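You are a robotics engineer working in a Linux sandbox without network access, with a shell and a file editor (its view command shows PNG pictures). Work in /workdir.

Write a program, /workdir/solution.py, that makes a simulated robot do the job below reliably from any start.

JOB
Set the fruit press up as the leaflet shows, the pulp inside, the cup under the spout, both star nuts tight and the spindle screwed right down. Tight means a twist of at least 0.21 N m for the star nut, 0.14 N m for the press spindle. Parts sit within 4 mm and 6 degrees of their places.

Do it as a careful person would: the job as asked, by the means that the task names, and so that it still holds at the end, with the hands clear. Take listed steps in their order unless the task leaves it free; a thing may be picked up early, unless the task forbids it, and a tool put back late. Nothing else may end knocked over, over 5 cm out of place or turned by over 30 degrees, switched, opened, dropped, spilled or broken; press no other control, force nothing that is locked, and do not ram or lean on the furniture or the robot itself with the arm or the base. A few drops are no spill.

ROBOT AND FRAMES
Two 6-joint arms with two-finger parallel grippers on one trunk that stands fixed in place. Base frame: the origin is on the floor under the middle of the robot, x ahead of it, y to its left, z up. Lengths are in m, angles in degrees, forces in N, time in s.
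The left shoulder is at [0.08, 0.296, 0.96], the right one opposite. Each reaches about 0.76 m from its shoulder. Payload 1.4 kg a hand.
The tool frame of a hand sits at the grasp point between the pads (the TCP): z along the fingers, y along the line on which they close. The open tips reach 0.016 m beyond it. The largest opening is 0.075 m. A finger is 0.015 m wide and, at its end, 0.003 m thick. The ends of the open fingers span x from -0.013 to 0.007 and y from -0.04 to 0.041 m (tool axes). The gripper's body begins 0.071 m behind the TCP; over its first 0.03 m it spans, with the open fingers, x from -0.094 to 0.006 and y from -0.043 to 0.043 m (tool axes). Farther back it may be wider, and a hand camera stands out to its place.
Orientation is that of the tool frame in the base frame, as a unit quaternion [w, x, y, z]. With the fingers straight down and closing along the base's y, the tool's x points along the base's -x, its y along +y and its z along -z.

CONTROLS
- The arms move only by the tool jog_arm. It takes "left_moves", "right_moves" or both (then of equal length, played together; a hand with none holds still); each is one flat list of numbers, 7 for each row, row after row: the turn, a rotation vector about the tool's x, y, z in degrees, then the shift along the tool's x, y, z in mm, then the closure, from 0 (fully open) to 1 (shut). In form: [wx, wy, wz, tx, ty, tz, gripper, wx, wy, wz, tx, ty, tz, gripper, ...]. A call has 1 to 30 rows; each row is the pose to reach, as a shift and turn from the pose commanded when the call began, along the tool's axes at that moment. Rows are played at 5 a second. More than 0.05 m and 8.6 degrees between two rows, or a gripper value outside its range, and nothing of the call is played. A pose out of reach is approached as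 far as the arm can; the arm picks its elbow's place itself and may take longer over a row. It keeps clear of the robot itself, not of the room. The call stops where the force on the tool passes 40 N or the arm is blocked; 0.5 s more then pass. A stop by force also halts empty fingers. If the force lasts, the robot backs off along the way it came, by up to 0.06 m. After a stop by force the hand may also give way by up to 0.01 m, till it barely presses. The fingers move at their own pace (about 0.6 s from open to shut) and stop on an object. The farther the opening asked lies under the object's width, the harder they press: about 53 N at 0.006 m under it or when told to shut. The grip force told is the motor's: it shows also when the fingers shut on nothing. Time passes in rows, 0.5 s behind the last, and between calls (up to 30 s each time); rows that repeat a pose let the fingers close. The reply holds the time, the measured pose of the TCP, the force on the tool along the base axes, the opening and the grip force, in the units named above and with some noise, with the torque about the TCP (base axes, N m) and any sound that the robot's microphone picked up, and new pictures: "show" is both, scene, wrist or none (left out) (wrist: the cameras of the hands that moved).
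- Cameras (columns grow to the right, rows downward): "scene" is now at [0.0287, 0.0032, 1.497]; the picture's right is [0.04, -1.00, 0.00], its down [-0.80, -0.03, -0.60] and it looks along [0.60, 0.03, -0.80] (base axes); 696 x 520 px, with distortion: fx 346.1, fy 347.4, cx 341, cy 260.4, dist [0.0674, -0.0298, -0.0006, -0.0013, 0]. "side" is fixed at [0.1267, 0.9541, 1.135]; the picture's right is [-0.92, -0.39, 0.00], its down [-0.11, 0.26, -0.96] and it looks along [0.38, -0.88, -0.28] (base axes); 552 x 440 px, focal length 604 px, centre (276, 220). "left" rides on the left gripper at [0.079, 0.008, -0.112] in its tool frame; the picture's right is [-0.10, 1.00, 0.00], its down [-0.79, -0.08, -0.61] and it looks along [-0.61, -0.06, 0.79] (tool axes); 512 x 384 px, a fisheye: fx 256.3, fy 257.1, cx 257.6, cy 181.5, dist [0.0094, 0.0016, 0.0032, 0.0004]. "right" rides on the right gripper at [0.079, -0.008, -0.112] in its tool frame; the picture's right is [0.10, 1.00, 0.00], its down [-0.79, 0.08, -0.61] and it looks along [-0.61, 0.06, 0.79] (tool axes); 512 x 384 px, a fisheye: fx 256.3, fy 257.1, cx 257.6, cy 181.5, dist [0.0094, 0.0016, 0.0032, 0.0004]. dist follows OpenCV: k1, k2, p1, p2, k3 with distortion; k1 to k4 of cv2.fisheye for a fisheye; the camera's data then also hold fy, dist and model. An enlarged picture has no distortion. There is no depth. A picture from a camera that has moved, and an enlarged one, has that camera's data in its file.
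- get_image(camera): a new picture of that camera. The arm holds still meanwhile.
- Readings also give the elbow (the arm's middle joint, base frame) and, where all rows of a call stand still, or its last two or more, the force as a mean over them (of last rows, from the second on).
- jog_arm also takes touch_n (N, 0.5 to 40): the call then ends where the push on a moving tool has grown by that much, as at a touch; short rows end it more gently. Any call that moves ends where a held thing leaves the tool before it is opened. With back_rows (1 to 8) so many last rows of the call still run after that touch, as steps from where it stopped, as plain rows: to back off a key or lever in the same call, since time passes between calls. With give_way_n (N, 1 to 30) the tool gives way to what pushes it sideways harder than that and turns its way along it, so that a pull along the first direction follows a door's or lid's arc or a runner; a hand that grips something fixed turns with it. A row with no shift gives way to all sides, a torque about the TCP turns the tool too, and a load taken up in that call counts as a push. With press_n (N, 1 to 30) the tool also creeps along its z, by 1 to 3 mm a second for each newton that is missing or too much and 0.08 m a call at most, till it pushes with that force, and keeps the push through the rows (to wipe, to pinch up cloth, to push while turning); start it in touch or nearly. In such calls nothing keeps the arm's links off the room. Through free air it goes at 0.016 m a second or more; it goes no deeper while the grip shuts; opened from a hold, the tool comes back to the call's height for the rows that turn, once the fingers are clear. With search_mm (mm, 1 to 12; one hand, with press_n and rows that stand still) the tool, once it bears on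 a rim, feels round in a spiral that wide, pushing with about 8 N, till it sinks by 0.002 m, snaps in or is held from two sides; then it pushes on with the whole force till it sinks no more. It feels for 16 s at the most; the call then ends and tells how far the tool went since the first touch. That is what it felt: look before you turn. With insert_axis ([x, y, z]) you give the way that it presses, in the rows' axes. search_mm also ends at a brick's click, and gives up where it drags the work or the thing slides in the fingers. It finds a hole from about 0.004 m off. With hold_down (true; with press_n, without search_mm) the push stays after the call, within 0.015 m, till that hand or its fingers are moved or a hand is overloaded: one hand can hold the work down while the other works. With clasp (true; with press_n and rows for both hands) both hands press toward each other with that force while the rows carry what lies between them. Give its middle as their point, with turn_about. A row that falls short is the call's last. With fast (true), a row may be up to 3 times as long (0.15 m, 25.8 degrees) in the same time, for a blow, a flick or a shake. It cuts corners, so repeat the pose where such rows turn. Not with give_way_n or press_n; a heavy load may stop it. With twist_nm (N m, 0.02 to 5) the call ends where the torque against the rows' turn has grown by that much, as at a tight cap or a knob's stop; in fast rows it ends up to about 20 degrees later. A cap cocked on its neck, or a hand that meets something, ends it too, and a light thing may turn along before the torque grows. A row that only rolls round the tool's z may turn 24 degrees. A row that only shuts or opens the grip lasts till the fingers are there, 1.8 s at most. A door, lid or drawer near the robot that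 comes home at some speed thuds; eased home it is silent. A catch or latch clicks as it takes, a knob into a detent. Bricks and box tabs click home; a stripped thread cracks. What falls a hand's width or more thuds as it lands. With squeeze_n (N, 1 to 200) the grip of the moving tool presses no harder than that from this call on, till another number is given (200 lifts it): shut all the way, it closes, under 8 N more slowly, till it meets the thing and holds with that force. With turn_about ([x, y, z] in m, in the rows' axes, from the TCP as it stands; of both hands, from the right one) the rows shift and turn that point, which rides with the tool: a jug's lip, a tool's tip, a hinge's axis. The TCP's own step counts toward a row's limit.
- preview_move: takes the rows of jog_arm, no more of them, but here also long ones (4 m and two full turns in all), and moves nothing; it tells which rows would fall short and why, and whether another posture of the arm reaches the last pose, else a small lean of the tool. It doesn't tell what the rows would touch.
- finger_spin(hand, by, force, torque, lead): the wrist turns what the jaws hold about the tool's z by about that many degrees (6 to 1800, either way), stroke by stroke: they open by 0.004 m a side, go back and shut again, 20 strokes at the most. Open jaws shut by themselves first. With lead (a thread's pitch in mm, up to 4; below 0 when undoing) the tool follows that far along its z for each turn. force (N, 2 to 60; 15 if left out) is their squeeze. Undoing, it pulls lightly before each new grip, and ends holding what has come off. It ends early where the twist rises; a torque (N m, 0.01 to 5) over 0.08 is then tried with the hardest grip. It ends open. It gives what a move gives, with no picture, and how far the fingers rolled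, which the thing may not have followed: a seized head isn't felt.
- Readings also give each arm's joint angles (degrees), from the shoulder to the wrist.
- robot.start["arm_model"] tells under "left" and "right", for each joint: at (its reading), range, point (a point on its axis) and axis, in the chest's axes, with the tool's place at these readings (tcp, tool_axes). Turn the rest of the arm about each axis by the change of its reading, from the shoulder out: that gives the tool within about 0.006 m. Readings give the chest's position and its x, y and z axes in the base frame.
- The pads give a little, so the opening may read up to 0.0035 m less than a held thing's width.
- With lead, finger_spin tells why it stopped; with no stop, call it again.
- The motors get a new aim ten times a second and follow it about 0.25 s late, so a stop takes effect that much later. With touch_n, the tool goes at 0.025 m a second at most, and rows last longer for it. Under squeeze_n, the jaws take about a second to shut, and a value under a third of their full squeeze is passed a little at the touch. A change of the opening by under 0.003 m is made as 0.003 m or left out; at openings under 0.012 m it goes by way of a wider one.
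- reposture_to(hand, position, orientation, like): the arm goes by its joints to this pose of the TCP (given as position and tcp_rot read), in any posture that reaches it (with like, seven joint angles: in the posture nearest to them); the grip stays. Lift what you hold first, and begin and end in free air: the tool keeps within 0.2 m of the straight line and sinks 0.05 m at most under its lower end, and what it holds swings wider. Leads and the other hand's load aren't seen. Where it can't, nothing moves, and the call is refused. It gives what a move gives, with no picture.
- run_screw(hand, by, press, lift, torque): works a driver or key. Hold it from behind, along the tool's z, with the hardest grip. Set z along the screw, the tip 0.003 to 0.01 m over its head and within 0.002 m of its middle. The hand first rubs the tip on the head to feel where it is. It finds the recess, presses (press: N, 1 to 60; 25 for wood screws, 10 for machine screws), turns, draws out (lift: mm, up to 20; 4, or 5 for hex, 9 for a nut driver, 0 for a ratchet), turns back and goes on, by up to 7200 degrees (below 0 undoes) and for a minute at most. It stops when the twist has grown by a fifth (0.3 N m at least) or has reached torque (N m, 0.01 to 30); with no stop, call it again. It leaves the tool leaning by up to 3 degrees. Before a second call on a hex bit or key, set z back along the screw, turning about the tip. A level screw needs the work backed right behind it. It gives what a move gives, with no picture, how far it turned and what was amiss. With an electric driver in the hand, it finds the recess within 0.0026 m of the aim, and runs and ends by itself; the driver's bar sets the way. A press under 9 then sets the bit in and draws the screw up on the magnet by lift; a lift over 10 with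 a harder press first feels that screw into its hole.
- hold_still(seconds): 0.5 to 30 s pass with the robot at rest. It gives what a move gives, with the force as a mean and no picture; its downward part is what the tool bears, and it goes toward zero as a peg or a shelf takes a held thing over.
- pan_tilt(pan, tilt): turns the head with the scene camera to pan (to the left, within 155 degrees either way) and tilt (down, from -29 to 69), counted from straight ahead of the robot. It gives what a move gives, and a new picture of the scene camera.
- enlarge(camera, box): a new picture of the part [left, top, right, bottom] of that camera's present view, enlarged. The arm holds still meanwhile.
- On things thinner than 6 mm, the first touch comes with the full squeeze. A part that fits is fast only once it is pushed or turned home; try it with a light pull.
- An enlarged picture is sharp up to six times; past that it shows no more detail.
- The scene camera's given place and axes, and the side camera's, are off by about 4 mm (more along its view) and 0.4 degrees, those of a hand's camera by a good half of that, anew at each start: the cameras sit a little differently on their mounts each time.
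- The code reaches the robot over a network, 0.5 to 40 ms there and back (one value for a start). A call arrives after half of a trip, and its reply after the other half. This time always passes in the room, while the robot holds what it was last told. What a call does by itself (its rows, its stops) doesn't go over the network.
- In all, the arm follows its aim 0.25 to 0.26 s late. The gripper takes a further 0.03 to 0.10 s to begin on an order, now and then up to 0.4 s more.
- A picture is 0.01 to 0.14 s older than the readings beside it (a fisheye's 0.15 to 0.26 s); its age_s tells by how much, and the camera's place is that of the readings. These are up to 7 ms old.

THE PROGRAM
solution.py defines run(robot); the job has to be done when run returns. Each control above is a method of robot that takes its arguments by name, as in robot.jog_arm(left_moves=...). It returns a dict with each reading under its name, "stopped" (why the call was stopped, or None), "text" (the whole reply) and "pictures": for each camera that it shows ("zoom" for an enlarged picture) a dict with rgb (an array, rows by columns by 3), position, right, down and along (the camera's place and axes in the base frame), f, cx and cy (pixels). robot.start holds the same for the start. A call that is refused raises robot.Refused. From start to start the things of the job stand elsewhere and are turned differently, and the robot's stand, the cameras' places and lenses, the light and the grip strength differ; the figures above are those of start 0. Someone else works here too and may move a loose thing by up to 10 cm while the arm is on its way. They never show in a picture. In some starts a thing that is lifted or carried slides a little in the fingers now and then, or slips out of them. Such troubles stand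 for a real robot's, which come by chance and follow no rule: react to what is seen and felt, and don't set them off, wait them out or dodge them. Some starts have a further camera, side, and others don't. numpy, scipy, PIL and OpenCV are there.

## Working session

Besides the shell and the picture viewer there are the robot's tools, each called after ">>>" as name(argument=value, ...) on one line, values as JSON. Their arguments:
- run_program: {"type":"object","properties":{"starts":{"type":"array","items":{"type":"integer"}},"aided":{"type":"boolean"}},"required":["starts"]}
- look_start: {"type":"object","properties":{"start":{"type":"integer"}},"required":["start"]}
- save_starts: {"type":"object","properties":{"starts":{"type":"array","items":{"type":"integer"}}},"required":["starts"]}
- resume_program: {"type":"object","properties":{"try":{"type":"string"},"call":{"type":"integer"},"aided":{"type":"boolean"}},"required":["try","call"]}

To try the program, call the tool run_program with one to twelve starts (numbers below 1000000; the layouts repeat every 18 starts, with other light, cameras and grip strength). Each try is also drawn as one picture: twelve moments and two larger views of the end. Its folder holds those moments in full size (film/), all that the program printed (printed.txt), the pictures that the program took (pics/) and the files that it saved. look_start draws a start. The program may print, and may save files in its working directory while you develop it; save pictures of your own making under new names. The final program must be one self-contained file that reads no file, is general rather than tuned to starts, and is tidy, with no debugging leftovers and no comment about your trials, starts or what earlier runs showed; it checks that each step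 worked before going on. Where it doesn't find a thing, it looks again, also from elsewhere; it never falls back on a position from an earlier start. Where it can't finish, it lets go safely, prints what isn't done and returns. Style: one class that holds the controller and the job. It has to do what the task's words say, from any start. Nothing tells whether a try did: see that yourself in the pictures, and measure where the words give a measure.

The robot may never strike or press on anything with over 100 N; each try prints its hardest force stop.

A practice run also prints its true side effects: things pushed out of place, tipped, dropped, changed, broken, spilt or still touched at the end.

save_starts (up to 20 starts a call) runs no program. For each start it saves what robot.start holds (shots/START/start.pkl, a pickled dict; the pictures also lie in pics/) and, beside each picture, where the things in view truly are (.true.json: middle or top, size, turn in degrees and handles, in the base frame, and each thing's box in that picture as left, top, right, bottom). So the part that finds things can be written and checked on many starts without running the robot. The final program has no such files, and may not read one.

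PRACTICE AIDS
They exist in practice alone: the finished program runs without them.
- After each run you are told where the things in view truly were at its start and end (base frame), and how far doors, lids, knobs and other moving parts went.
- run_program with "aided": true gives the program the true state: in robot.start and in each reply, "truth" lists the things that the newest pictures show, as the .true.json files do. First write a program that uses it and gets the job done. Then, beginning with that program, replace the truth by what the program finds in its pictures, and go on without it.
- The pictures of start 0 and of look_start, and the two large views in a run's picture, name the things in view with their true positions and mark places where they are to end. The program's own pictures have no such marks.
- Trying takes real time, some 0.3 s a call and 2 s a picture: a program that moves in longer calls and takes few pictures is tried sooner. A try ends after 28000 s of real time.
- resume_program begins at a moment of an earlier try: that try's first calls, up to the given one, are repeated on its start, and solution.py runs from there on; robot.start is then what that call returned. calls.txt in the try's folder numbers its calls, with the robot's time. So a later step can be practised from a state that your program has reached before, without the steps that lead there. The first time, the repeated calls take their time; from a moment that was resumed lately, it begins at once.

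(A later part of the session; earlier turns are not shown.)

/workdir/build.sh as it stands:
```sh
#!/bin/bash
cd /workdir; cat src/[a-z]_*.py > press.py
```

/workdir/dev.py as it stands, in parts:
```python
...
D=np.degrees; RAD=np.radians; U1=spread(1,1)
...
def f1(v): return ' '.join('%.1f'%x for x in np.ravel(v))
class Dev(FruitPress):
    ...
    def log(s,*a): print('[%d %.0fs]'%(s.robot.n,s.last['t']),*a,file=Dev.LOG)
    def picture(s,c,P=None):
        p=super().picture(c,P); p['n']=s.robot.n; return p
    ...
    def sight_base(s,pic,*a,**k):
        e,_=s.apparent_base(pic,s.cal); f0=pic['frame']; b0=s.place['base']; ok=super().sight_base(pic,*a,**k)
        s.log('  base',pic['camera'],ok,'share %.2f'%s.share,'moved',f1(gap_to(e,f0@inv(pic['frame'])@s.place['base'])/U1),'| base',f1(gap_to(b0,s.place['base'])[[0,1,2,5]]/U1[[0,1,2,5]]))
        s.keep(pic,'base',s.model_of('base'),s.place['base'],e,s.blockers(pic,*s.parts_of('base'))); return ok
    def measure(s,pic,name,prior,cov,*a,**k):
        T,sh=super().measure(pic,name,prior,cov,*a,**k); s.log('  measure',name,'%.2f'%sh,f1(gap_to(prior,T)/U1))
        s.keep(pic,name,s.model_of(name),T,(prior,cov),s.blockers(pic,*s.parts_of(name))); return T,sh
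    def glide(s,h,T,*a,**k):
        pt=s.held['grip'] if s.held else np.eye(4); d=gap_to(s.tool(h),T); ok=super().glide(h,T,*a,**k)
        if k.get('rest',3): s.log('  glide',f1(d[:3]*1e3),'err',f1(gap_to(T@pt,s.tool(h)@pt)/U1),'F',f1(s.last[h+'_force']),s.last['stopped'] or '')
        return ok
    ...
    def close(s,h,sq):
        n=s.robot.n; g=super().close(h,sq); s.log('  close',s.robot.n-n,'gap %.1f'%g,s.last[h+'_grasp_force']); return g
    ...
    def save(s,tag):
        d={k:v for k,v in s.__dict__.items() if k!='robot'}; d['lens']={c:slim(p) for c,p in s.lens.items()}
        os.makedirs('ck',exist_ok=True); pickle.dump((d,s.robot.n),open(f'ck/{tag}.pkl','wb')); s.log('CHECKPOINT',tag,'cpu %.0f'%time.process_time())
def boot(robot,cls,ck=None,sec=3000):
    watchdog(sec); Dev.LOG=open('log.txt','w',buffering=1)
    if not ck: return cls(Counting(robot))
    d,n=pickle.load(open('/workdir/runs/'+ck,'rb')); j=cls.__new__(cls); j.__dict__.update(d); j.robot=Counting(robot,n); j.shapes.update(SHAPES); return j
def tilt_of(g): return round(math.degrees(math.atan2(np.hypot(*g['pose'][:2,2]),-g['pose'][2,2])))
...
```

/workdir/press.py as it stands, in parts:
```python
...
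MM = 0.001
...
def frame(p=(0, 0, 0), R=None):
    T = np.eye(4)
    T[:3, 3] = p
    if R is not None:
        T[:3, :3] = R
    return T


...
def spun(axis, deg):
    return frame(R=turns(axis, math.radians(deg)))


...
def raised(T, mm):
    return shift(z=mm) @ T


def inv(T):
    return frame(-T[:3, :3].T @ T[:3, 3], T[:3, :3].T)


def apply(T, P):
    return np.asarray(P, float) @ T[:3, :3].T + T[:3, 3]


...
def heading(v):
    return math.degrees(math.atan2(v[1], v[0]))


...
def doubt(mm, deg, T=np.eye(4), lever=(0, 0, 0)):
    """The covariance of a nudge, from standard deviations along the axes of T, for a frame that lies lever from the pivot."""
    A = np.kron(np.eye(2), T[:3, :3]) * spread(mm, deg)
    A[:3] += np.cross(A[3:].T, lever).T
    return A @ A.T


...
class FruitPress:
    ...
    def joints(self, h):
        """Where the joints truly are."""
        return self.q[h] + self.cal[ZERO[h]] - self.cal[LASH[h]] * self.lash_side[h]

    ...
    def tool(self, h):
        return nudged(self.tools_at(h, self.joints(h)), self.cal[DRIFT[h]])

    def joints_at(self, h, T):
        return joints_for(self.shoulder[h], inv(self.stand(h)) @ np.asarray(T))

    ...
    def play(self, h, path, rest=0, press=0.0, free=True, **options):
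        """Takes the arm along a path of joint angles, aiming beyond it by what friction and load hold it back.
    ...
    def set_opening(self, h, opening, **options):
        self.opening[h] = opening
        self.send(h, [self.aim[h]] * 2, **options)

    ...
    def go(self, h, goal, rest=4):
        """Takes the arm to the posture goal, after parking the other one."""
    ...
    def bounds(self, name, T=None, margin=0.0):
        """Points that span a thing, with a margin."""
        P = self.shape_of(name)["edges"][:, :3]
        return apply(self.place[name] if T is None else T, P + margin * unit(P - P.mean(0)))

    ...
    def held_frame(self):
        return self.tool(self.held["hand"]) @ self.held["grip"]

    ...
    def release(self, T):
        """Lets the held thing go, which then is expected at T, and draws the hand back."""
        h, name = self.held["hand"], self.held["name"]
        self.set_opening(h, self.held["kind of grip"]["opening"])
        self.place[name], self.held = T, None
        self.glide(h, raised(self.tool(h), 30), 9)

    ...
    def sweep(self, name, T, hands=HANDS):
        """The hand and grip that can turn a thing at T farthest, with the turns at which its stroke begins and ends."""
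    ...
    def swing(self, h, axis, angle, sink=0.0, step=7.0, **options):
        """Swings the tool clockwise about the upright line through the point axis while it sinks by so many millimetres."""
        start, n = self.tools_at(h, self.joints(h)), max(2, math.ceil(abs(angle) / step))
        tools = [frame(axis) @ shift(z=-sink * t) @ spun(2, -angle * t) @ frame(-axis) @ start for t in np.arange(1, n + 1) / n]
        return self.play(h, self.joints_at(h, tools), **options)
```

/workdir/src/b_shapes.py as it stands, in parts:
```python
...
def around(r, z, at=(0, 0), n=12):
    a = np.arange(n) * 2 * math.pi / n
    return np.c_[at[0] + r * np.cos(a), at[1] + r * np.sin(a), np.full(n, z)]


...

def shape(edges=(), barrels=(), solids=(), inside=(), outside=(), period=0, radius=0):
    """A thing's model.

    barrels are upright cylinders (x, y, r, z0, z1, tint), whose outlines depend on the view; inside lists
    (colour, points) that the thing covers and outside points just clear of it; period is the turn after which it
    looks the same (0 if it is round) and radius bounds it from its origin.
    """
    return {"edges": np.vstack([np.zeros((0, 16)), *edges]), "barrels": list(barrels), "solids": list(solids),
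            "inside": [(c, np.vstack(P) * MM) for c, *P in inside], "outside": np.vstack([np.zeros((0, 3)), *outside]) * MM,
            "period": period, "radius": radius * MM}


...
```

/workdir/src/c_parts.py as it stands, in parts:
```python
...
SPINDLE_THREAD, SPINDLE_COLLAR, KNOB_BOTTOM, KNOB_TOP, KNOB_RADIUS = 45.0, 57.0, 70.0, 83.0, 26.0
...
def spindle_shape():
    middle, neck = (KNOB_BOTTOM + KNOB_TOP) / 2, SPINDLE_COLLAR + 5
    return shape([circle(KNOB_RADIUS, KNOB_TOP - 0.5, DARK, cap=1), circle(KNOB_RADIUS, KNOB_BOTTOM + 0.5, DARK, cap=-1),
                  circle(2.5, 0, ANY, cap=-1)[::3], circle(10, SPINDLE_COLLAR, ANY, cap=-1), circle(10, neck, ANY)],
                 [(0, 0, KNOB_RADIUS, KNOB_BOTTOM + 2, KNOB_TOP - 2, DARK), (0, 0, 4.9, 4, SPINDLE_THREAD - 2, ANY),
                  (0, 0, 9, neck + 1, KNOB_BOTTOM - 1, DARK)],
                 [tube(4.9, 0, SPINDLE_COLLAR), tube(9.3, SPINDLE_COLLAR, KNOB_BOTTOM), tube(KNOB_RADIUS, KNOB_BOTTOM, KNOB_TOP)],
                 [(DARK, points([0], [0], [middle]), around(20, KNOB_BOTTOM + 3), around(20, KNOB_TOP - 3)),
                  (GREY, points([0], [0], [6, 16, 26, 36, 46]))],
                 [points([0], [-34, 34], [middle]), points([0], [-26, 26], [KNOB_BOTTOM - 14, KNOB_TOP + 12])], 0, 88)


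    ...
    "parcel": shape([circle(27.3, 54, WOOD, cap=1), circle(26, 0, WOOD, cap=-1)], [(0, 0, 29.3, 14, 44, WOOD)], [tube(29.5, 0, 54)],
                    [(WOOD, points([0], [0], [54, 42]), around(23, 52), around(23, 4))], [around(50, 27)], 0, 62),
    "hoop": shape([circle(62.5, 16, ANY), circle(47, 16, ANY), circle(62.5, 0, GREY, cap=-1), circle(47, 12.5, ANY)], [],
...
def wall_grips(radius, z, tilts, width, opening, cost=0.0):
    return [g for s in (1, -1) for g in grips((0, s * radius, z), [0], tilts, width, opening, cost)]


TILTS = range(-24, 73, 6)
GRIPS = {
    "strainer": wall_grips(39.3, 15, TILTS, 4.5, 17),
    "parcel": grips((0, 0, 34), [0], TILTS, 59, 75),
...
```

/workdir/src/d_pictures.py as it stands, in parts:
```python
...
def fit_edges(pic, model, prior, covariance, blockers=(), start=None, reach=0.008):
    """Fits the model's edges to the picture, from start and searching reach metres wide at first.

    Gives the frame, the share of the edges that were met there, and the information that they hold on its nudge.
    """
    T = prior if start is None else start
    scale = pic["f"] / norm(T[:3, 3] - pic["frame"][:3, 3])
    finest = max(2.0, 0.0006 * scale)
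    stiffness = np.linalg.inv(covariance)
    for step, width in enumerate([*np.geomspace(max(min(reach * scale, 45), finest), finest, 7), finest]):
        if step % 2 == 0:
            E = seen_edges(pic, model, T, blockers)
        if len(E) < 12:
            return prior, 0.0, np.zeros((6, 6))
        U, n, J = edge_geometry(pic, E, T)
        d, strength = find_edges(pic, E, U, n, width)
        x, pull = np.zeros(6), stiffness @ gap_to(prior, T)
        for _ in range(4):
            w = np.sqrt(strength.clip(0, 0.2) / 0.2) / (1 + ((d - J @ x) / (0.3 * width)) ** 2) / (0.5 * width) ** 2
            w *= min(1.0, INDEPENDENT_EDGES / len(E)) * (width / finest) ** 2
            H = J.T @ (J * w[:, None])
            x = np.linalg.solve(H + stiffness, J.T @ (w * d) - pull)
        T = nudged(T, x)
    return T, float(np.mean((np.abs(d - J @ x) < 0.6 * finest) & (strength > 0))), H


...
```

View /workdir/tmp/m.png

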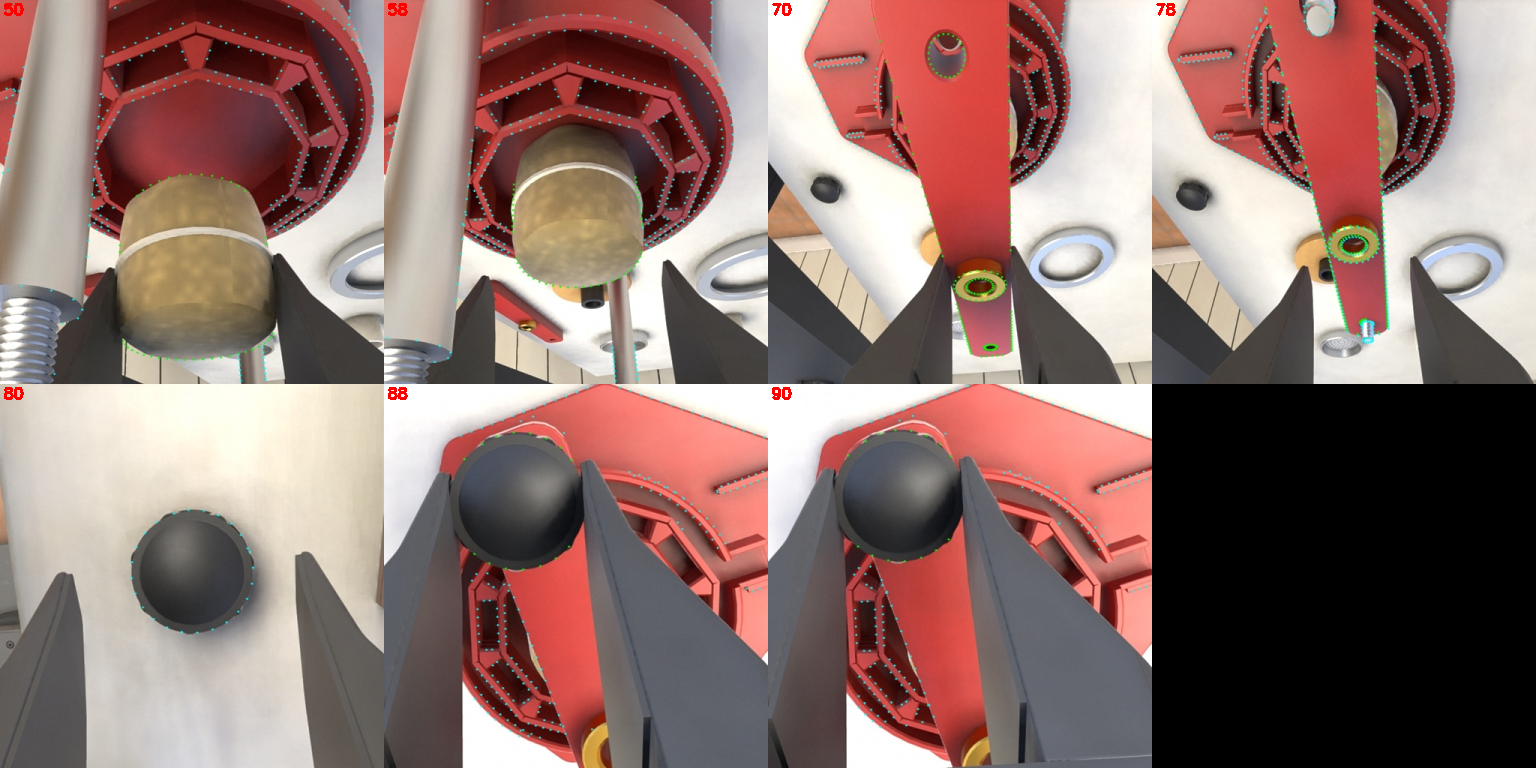

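```bash
cd /workdir && python - <<'E'
def rep(a,b):
    global s
    assert s.count(a)>=1,a
    s=s.replace(a,b)
s=open('src/b_shapes.py').read()
rep('period=0, radius=0):','period=0, radius=0, rough=0.6):')
rep('''looks the same (0 if it is round) and radius bounds it from its origin.''','''looks the same (0 if it is round), radius bounds it from its origin and rough tells how far it may miss the thing.''')
rep('"radius": radius * MM}','"radius": radius * MM, "rough": rough * MM}')
open('src/b_shapes.py','w').write(s)
s=open('src/d_pictures.py').read()
rep('max(2.0, 0.0006 * scale)','max(2.0, model["rough"] * scale)')
open('src/d_pictures.py','w').write(s)
s=open('src/c_parts.py').read()
rep('[around(50, 27)], 0, 62)','[around(50, 27)], 0, 62, 2.0)')
rep('[KNOB_BOTTOM - 14, KNOB_TOP + 12])], 0, 88)','[KNOB_BOTTOM - 14, KNOB_TOP + 12])], 0, 88, 1.4)')
rep('wall_grips(39.3, 15, TILTS, 4.5, 17)','wall_grips(38, 15, TILTS, 7.5, 20)')
open('src/c_parts.py','w').write(s)
E
cat > solution.py <<'E'
import sys; sys.path.insert(0,'/workdir')
from dev import *
def run(robot):
    j=boot(robot,Dev,'014_start4/ck/nut_on.pkl',900); h='left'; n='nut0'; B=j.place['base']; axis=apply(B,[0,.0864,.19])
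    def rel(T): return f1(apply(inv(B),T[:3,3])*1e3-[0,86.4,0])
    def st(tag): j.log(tag,'nut',rel(j.held_frame()),'yaw %.1f'%heading(j.held_frame()[:3,0]),'lag',f1(D(j.aim[h]-j.q[h])),'F',f1(j.last[h+'_force']),'M',j.last[h+'_ft_torque'],j.last['stopped'] or '')
    st('start'); T=j.tool(h); q=j.joints(h)
    for d in (2,4,6,9,12):
        j.play(h,[j.joints_at(h,raised(T,-d))],3,free=False); st('down %d'%d)
    j.release(j.held_frame()); 
    for k in range(14):
        hh,g,yaw,span=j.sweep(n,j.place[n],[h]) if k==0 else (hh,g,yaw,span)
        if k==0: j.log(hh,tilt_of(g),yaw,span); j.opening[h]=g['opening']; j.go(h,j.joints_at(h,raised(frame(j.place[n][:3,3])@spun(2,yaw)@g['pose'],25)))
        pic=j.picture(h,j.bounds(n,margin=.05)); j.sight_base(pic); T,sh=j.measure(pic,n,j.place[n],doubt((.7,.7,2),1)); B=j.place['base']; j.log('seen',rel(T))
        j.place[n]=frame((*apply(B,[0,.0864,0])[:2],T[2,3]))
        j.glide(h,j.place[n]@spun(2,yaw)@g['pose'],6); gap=j.close(h,20)
        j.held=dict(name=n,hand=h,weight=0,grip=inv(j.tool(h))@j.place[n]); j.held['kind of grip']=g; P=j.place.pop(n); st('gripped')
        j.swing(h,P[:3,3],span,sink=1.0,rest=3,free=False,press=1.5); st('turned')
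        j.place[n]=frame((*P[:2,3],j.held_frame()[2,3])); j.held=None; j.set_opening(h,g['opening']); j.glide(h,j.place[n]@spun(2,yaw-span)@g['pose'],rest=0); j.swing(h,P[:3,3],-span,rest=3)
    j.save('end'); j.picture(h,j.bounds(n,margin=.03)); j.glide(h,raised(j.tool(h),30))
E
./build.sh; timeout 20 python -c "import dev"
```

```text
(no output)
```

>>> resume_program(try="014_start4", call=92)

```text
start 4: the program crashed; ended at 485 s after 109 calls; force stops 0; side effects: none; picture: runs/015_start4/film.png
truly, at the start (base frame, m): press base middle [0.378, 0.113, 0.838], turned -91.0 degrees; oak stave middle [0.314, 0.413, 0.791], turned -97.0 degrees; oak stave middle [0.309, 0.377, 0.791], turned -97.0 degrees; oak stave middle [0.305, 0.341, 0.791], turned -97.0 degrees; oak stave middle [0.301, 0.306, 0.791], turned -97.0 degrees; oak stave middle [0.296, 0.27, 0.791], turned -97.0 degrees; oak stave middle [0.365, 0.406, 0.791], turned -97.0 degrees; oak stave middle [0.361, 0.371, 0.791], turned -97.0 degrees; oak stave middle [0.357, 0.335, 0.791], turned -97.0 degrees; oak stave middle [0.352, 0.299, 0.791], turned -97.0 degrees; oak stave middle [0.348, 0.264, 0.791], turned -97.0 degrees; strainer dish middle [0.33, -0.325, 0.749], turned -179.0 degrees; apple pulp parcel middle [0.552, 0.138, 0.767], turned -56.0 degrees; top hoop middle [0.522, -0.142, 0.748], turned -75.0 degrees; pressing plate middle [0.35, -0.091, 0.757], turned -106.0 degrees; cross beam middle [0.235, -0.151, 0.752], turned -91.0 degrees
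truly, at the end (base frame, m): press base middle [0.493, 0.047, 0.838], turned 169.0 degrees; oak stave middle [0.314, 0.413, 0.791], turned -97.0 degrees; oak stave middle [0.309, 0.377, 0.791], turned -97.0 degrees; oak stave middle [0.305, 0.341, 0.791], turned -97.0 degrees; oak stave middle [0.301, 0.306, 0.791], turned -97.0 degrees; oak stave middle [0.296, 0.27, 0.791], turned -97.0 degrees; oak stave middle [0.365, 0.406, 0.791], turned -97.0 degrees; oak stave middle [0.361, 0.371, 0.791], turned -97.0 degrees; oak stave middle [0.357, 0.335, 0.791], turned -97.0 degrees; oak stave middle [0.352, 0.299, 0.791], turned -97.0 degrees; oak stave middle [0.348, 0.264, 0.791], turned -97.0 degrees; strainer dish middle [0.328, -0.326, 0.749], turned 179.0 degrees; apple pulp parcel middle [0.487, 0.017, 0.819], turned 83.0 degrees; top hoop middle [0.519, -0.185, 0.748], turned -63.0 degrees; pressing plate middle [0.348, -0.092, 0.757], turned -105.0 degrees; cross beam middle [0.488, 0.017, 0.92], turned 168.0 degrees
Traceback (most recent call last):
  File "solution.py", line 20, in run
    j.save('end'); j.picture(h,j.bounds(n,margin=.03)); j.glide(h,raised(j.tool(h),30))
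                                                        ~~~~~~~^^^^^^^^^^^^^^^^^^^^^^^^
  File "/workdir/dev.py", line 40, in glide
    pt=s.held['grip'] if s.held else np.eye(4); d=gap_to(s.tool(h),T); ok=super().glide(h,T,*a,**k)
                                                                          ~~~~~~~~~~~~~^^^^^^^^^^^^
  File "/workdir/press.py", line 1014, in glide
    raise RuntimeError("a straight move is out of reach")
RuntimeError: a straight move is out of reach
```

```bash
cd /workdir; grep -v "  base\|  glide\|  measure" $(ls -td runs/*/ | head -1)log.txt | cut -c1-150
```

```text
[92 203s] start nut -0.4 -1.0 192.0 yaw 74.2 lag -0.2 -1.6 0.7 -0.5 -1.2 -0.6 F 5.1 -2.4 -0.1 M [0.11, -0.07, -0.02] 
[93 204s] down 2 nut -0.3 -0.8 190.2 yaw 74.4 lag -0.2 0.3 0.6 -0.6 0.1 0.0 F 6.8 -2.6 5.0 M [0.19, 0.14, -0.13] 
[94 206s] down 4 nut -0.1 -0.5 189.6 yaw 74.3 lag -0.2 0.9 0.9 -0.9 1.1 0.6 F 6.1 -1.4 7.5 M [0.27, 0.11, 0.09] 
[95 207s] down 6 nut 0.2 -0.3 189.3 yaw 74.3 lag -0.3 1.1 1.0 -1.2 1.2 0.7 F 7.0 -0.9 7.6 M [0.21, 0.09, 0.01] 
[96 208s] down 9 nut 0.7 0.3 188.5 yaw 74.3 lag -0.4 1.4 1.0 -1.2 1.5 0.6 F 2.0 0.8 7.4 M [0.14, 0.14, 0.1] 
[97 210s] down 12 nut 0.5 0.4 188.6 yaw 74.2 lag -0.3 1.4 1.7 -1.9 1.5 0.6 F 2.2 1.0 6.8 M [0.21, 0.2, 0.08] 
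[99 213s] left 6 67.5 180.0
[101 216s] seen -0.1 -0.1 190.5
[103 220s]   close 1 gap 29.2 16.1
[103 220s] gripped nut 0.1 -0.0 190.5 yaw 0.0 lag -0.5 2.8 -3.1 2.7 1.3 -0.4 F -4.4 4.0 -0.8 M [-0.03, 0.05, -0.05] 
[104 227s] turned nut 0.9 0.2 189.4 yaw -179.9 lag -0.7 1.2 -2.6 3.3 -0.4 0.6 F 3.0 -1.0 1.8 M [0.04, -0.03, 0.12] 
[108 235s] seen 0.3 0.4 186.9
[110 239s]   close 1 gap 35.9 16.7
[110 239s] gripped nut 0.1 -0.0 186.9 yaw -0.0 lag -0.5 2.9 -4.3 3.8 1.2 1.4 F -7.2 5.4 -0.5 M [-0.04, -0.03, 0.34] 
[111 245s] turned nut -9.0 -18.6 184.5 yaw -172.8 lag -2.0 1.1 -1.6 4.4 -4.2 6.4 F 11.7 -5.9 4.2 M [0.11, 0.03, 1.17] 
[114 247s]   !! stopped in row 6 (left hand): the held thing left the tool; the commanded pose is now the measured one []
[115 249s] seen 0.1 0.1 185.0
[118 260s]   close 1 gap 29.0 16.0
[118 260s] gripped nut 0.1 -0.0 185.0 yaw -0.0 lag 0.0 -1.5 0.8 1.0 0.4 -0.4 F 8.0 -5.6 1.6 M [-0.04, 0.08, -0.12] 
[119 266s] turned nut 6.9 -16.5 183.8 yaw -179.1 lag -0.4 -0.5 0.7 -1.5 -2.2 1.0 F 7.6 -5.4 3.7 M [0.23, 0.1, 0.15] 
[123 275s] seen -0.3 -0.3 186.4
[125 279s]   close 1 gap 28.8 16.3
[125 279s] gripped nut 0.1 -0.0 186.4 yaw -0.0 lag 0.5 1.0 -0.5 -0.2 1.0 0.2 F -5.0 2.0 0.3 M [-0.02, -0.05, 0.08] 
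[126 286s] turned nut 4.8 -17.0 186.1 yaw -178.8 lag -0.7 -0.5 0.3 -1.2 -2.0 1.0 F 3.9 -1.3 2.0 M [0.04, -0.11, 0.09] 
[130 295s] seen -0.4 -0.4 189.0
[132 299s]   close 1 gap 28.6 16.3
[132 299s] gripped nut 0.1 -0.0 189.0 yaw -0.0 lag -0.1 0.9 -0.6 -0.8 0.6 0.5 F -12.0 9.4 -0.2 M [-0.27, -0.28, 0.08] 
[133 305s] turned nut 5.3 -15.6 188.4 yaw -178.8 lag -0.5 -1.3 1.2 -2.3 -2.3 1.3 F 6.0 -4.3 1.6 M [-0.01, -0.22, 0.09] 
[137 314s] seen 0.0 -0.2 189.4
[139 318s]   close 1 gap 28.6 16.3
[139 318s] gripped nut 0.1 -0.0 189.4 yaw -0.0 lag -0.0 0.9 -0.7 -0.9 -0.1 0.5 F -3.5 2.3 -0.3 M [-0.01, -0.05, 0.06] 
[140 324s] turned nut 5.4 -15.2 188.6 yaw -179.0 lag -0.6 -0.8 0.2 -1.8 -2.1 1.2 F 5.2 -3.7 1.9 M [0.1, -0.12, 0.06] 
[144 333s] seen 0.4 -0.5 190.7
[146 337s]   close 1 gap 28.3 16.0
[146 337s] gripped nut 0.1 -0.0 190.7 yaw -0.0 lag -0.2 -1.7 -0.5 -1.0 0.6 -0.4 F 4.9 -3.3 -0.4 M [-0.08, 0.04, -0.03] 
[147 344s] turned nut 4.1 -15.8 190.0 yaw -178.8 lag -0.7 -1.5 1.3 -2.6 -2.5 1.4 F 9.1 -5.7 4.0 M [-0.01, -0.25, 0.1] 
[151 352s] seen 0.8 -0.4 190.6
[153 356s]   close 1 gap 28.6 16.5
[153 356s] gripped nut 0.1 -0.0 190.6 yaw 0.0 lag 0.4 -1.3 0.0 -1.1 0.1 0.3 F 8.3 -8.5 3.1 M [0.15, 0.07, 0.09] 
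[154 363s] turned nut 4.3 -16.4 189.7 yaw -179.0 lag -0.7 -1.1 0.4 -2.2 -2.8 1.2 F 9.7 -7.0 4.5 M [0.17, 0.04, 0.07] 
[158 371s] seen 1.0 -0.7 191.9
[160 373s]   !! stopped in row 1 (left hand): the held thing left the tool; the commanded pose is now the measured one []
[161 376s]   close 2 gap 0.0 20.1
[161 376s] gripped nut 0.1 -0.0 191.9 yaw -0.0 lag -0.0 0.1 -0.1 0.1 0.0 0.1 F -0.7 0.6 -0.6 M [-0.01, 0.02, 0.0] 
[162 383s] turned nut 9.0 1.5 193.3 yaw 179.8 lag 0.1 -1.0 1.2 -1.2 0.2 0.9 F 7.2 -7.1 6.2 M [-0.01, 0.0, 0.09] 
[166 391s] seen 0.5 0.2 191.6
[168 395s]   close 1 gap 28.3 16.3
[168 395s] gripped nut 0.1 -0.0 191.6 yaw -0.0 lag 0.5 0.8 -0.3 -1.0 -0.4 0.6 F -8.4 4.1 0.2 M [0.03, -0.1, 0.01] 
[169 401s] turned nut 4.3 -15.7 191.7 yaw -179.2 lag -0.7 -1.0 0.7 -2.5 -3.0 1.0 F 9.8 -6.9 5.4 M [0.19, 0.07, 0.12] 
[173 410s] seen 0.4 -0.3 191.7
[175 414s]   close 1 gap 28.3 16.6
[175 414s] gripped nut 0.1 -0.0 191.7 yaw -0.0 lag 0.0 -1.0 -0.1 -0.9 -0.1 -0.7 F 8.5 -7.6 3.3 M [0.18, 0.17, -0.03] 
[176 420s] turned nut 4.6 -15.8 190.7 yaw -178.9 lag -0.7 -1.3 1.0 -2.6 -3.0 1.3 F 7.8 -5.0 4.9 M [0.03, -0.26, 0.06] 
[180 429s] seen 1.1 -0.5 191.4
[182 432s]   close 1 gap 28.1 15.8
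[182 432s] gripped nut 0.1 -0.0 191.4 yaw -0.0 lag -0.1 -1.1 -0.1 -0.7 0.4 0.2 F 8.3 -5.8 2.8 M [-0.02, 0.1, 0.03] 
[183 439s] turned nut 4.4 -16.0 190.4 yaw -179.2 lag -0.7 -1.0 0.5 -2.3 -3.0 0.9 F 8.6 -6.5 5.3 M [0.18, -0.05, 0.11] 
[187 447s] seen -0.1 0.2 190.0
[189 451s]   close 1 gap 28.6 16.3
[189 451s] gripped nut 0.1 -0.0 190.0 yaw -0.0 lag 0.0 1.1 -0.8 -0.6 -0.5 0.5 F -8.3 5.7 0.4 M [0.0, -0.01, 0.09] 
[190 457s] turned nut 5.5 -15.0 189.5 yaw -178.9 lag -0.6 -0.9 0.4 -2.1 -3.0 1.4 F 8.7 -5.5 4.2 M [0.02, -0.21, 0.12] 
[194 466s] seen 0.5 -0.3 189.9
[196 470s]   close 1 gap 28.6 16.2
[196 470s] gripped nut 0.1 -0.0 189.9 yaw -0.0 lag -0.1 0.9 -0.5 -0.9 -0.5 0.4 F -6.7 5.2 0.4 M [-0.1, -0.09, 0.06] 
[197 476s] turned nut 5.0 -15.0 188.9 yaw -179.0 lag -0.7 -1.2 0.9 -2.3 -2.8 1.3 F 8.7 -4.6 4.3 M [-0.04, -0.23, 0.1] 
[200 485s] CHECKPOINT end cpu 7
```

```bash
cd /workdir && ls && wc -l src/*.py dev.py solution.py
```

```text
__pycache__
build.sh
dev.py
dev2.py
devlib.py
old
pics
press.py
runs
shots
solution.py
src
start0
survey
tmp
  112 src/a_frames.py
  157 src/b_shapes.py
  108 src/b_z_arm.py
  172 src/c_parts.py
  245 src/d_pictures.py
  332 src/f_core.py
  143 src/g_see.py
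   57 src/h_plan.py
  100 src/i_handle.py
   20 src/j_screw.py
   58 dev.py
   20 solution.py
 1524 total
```

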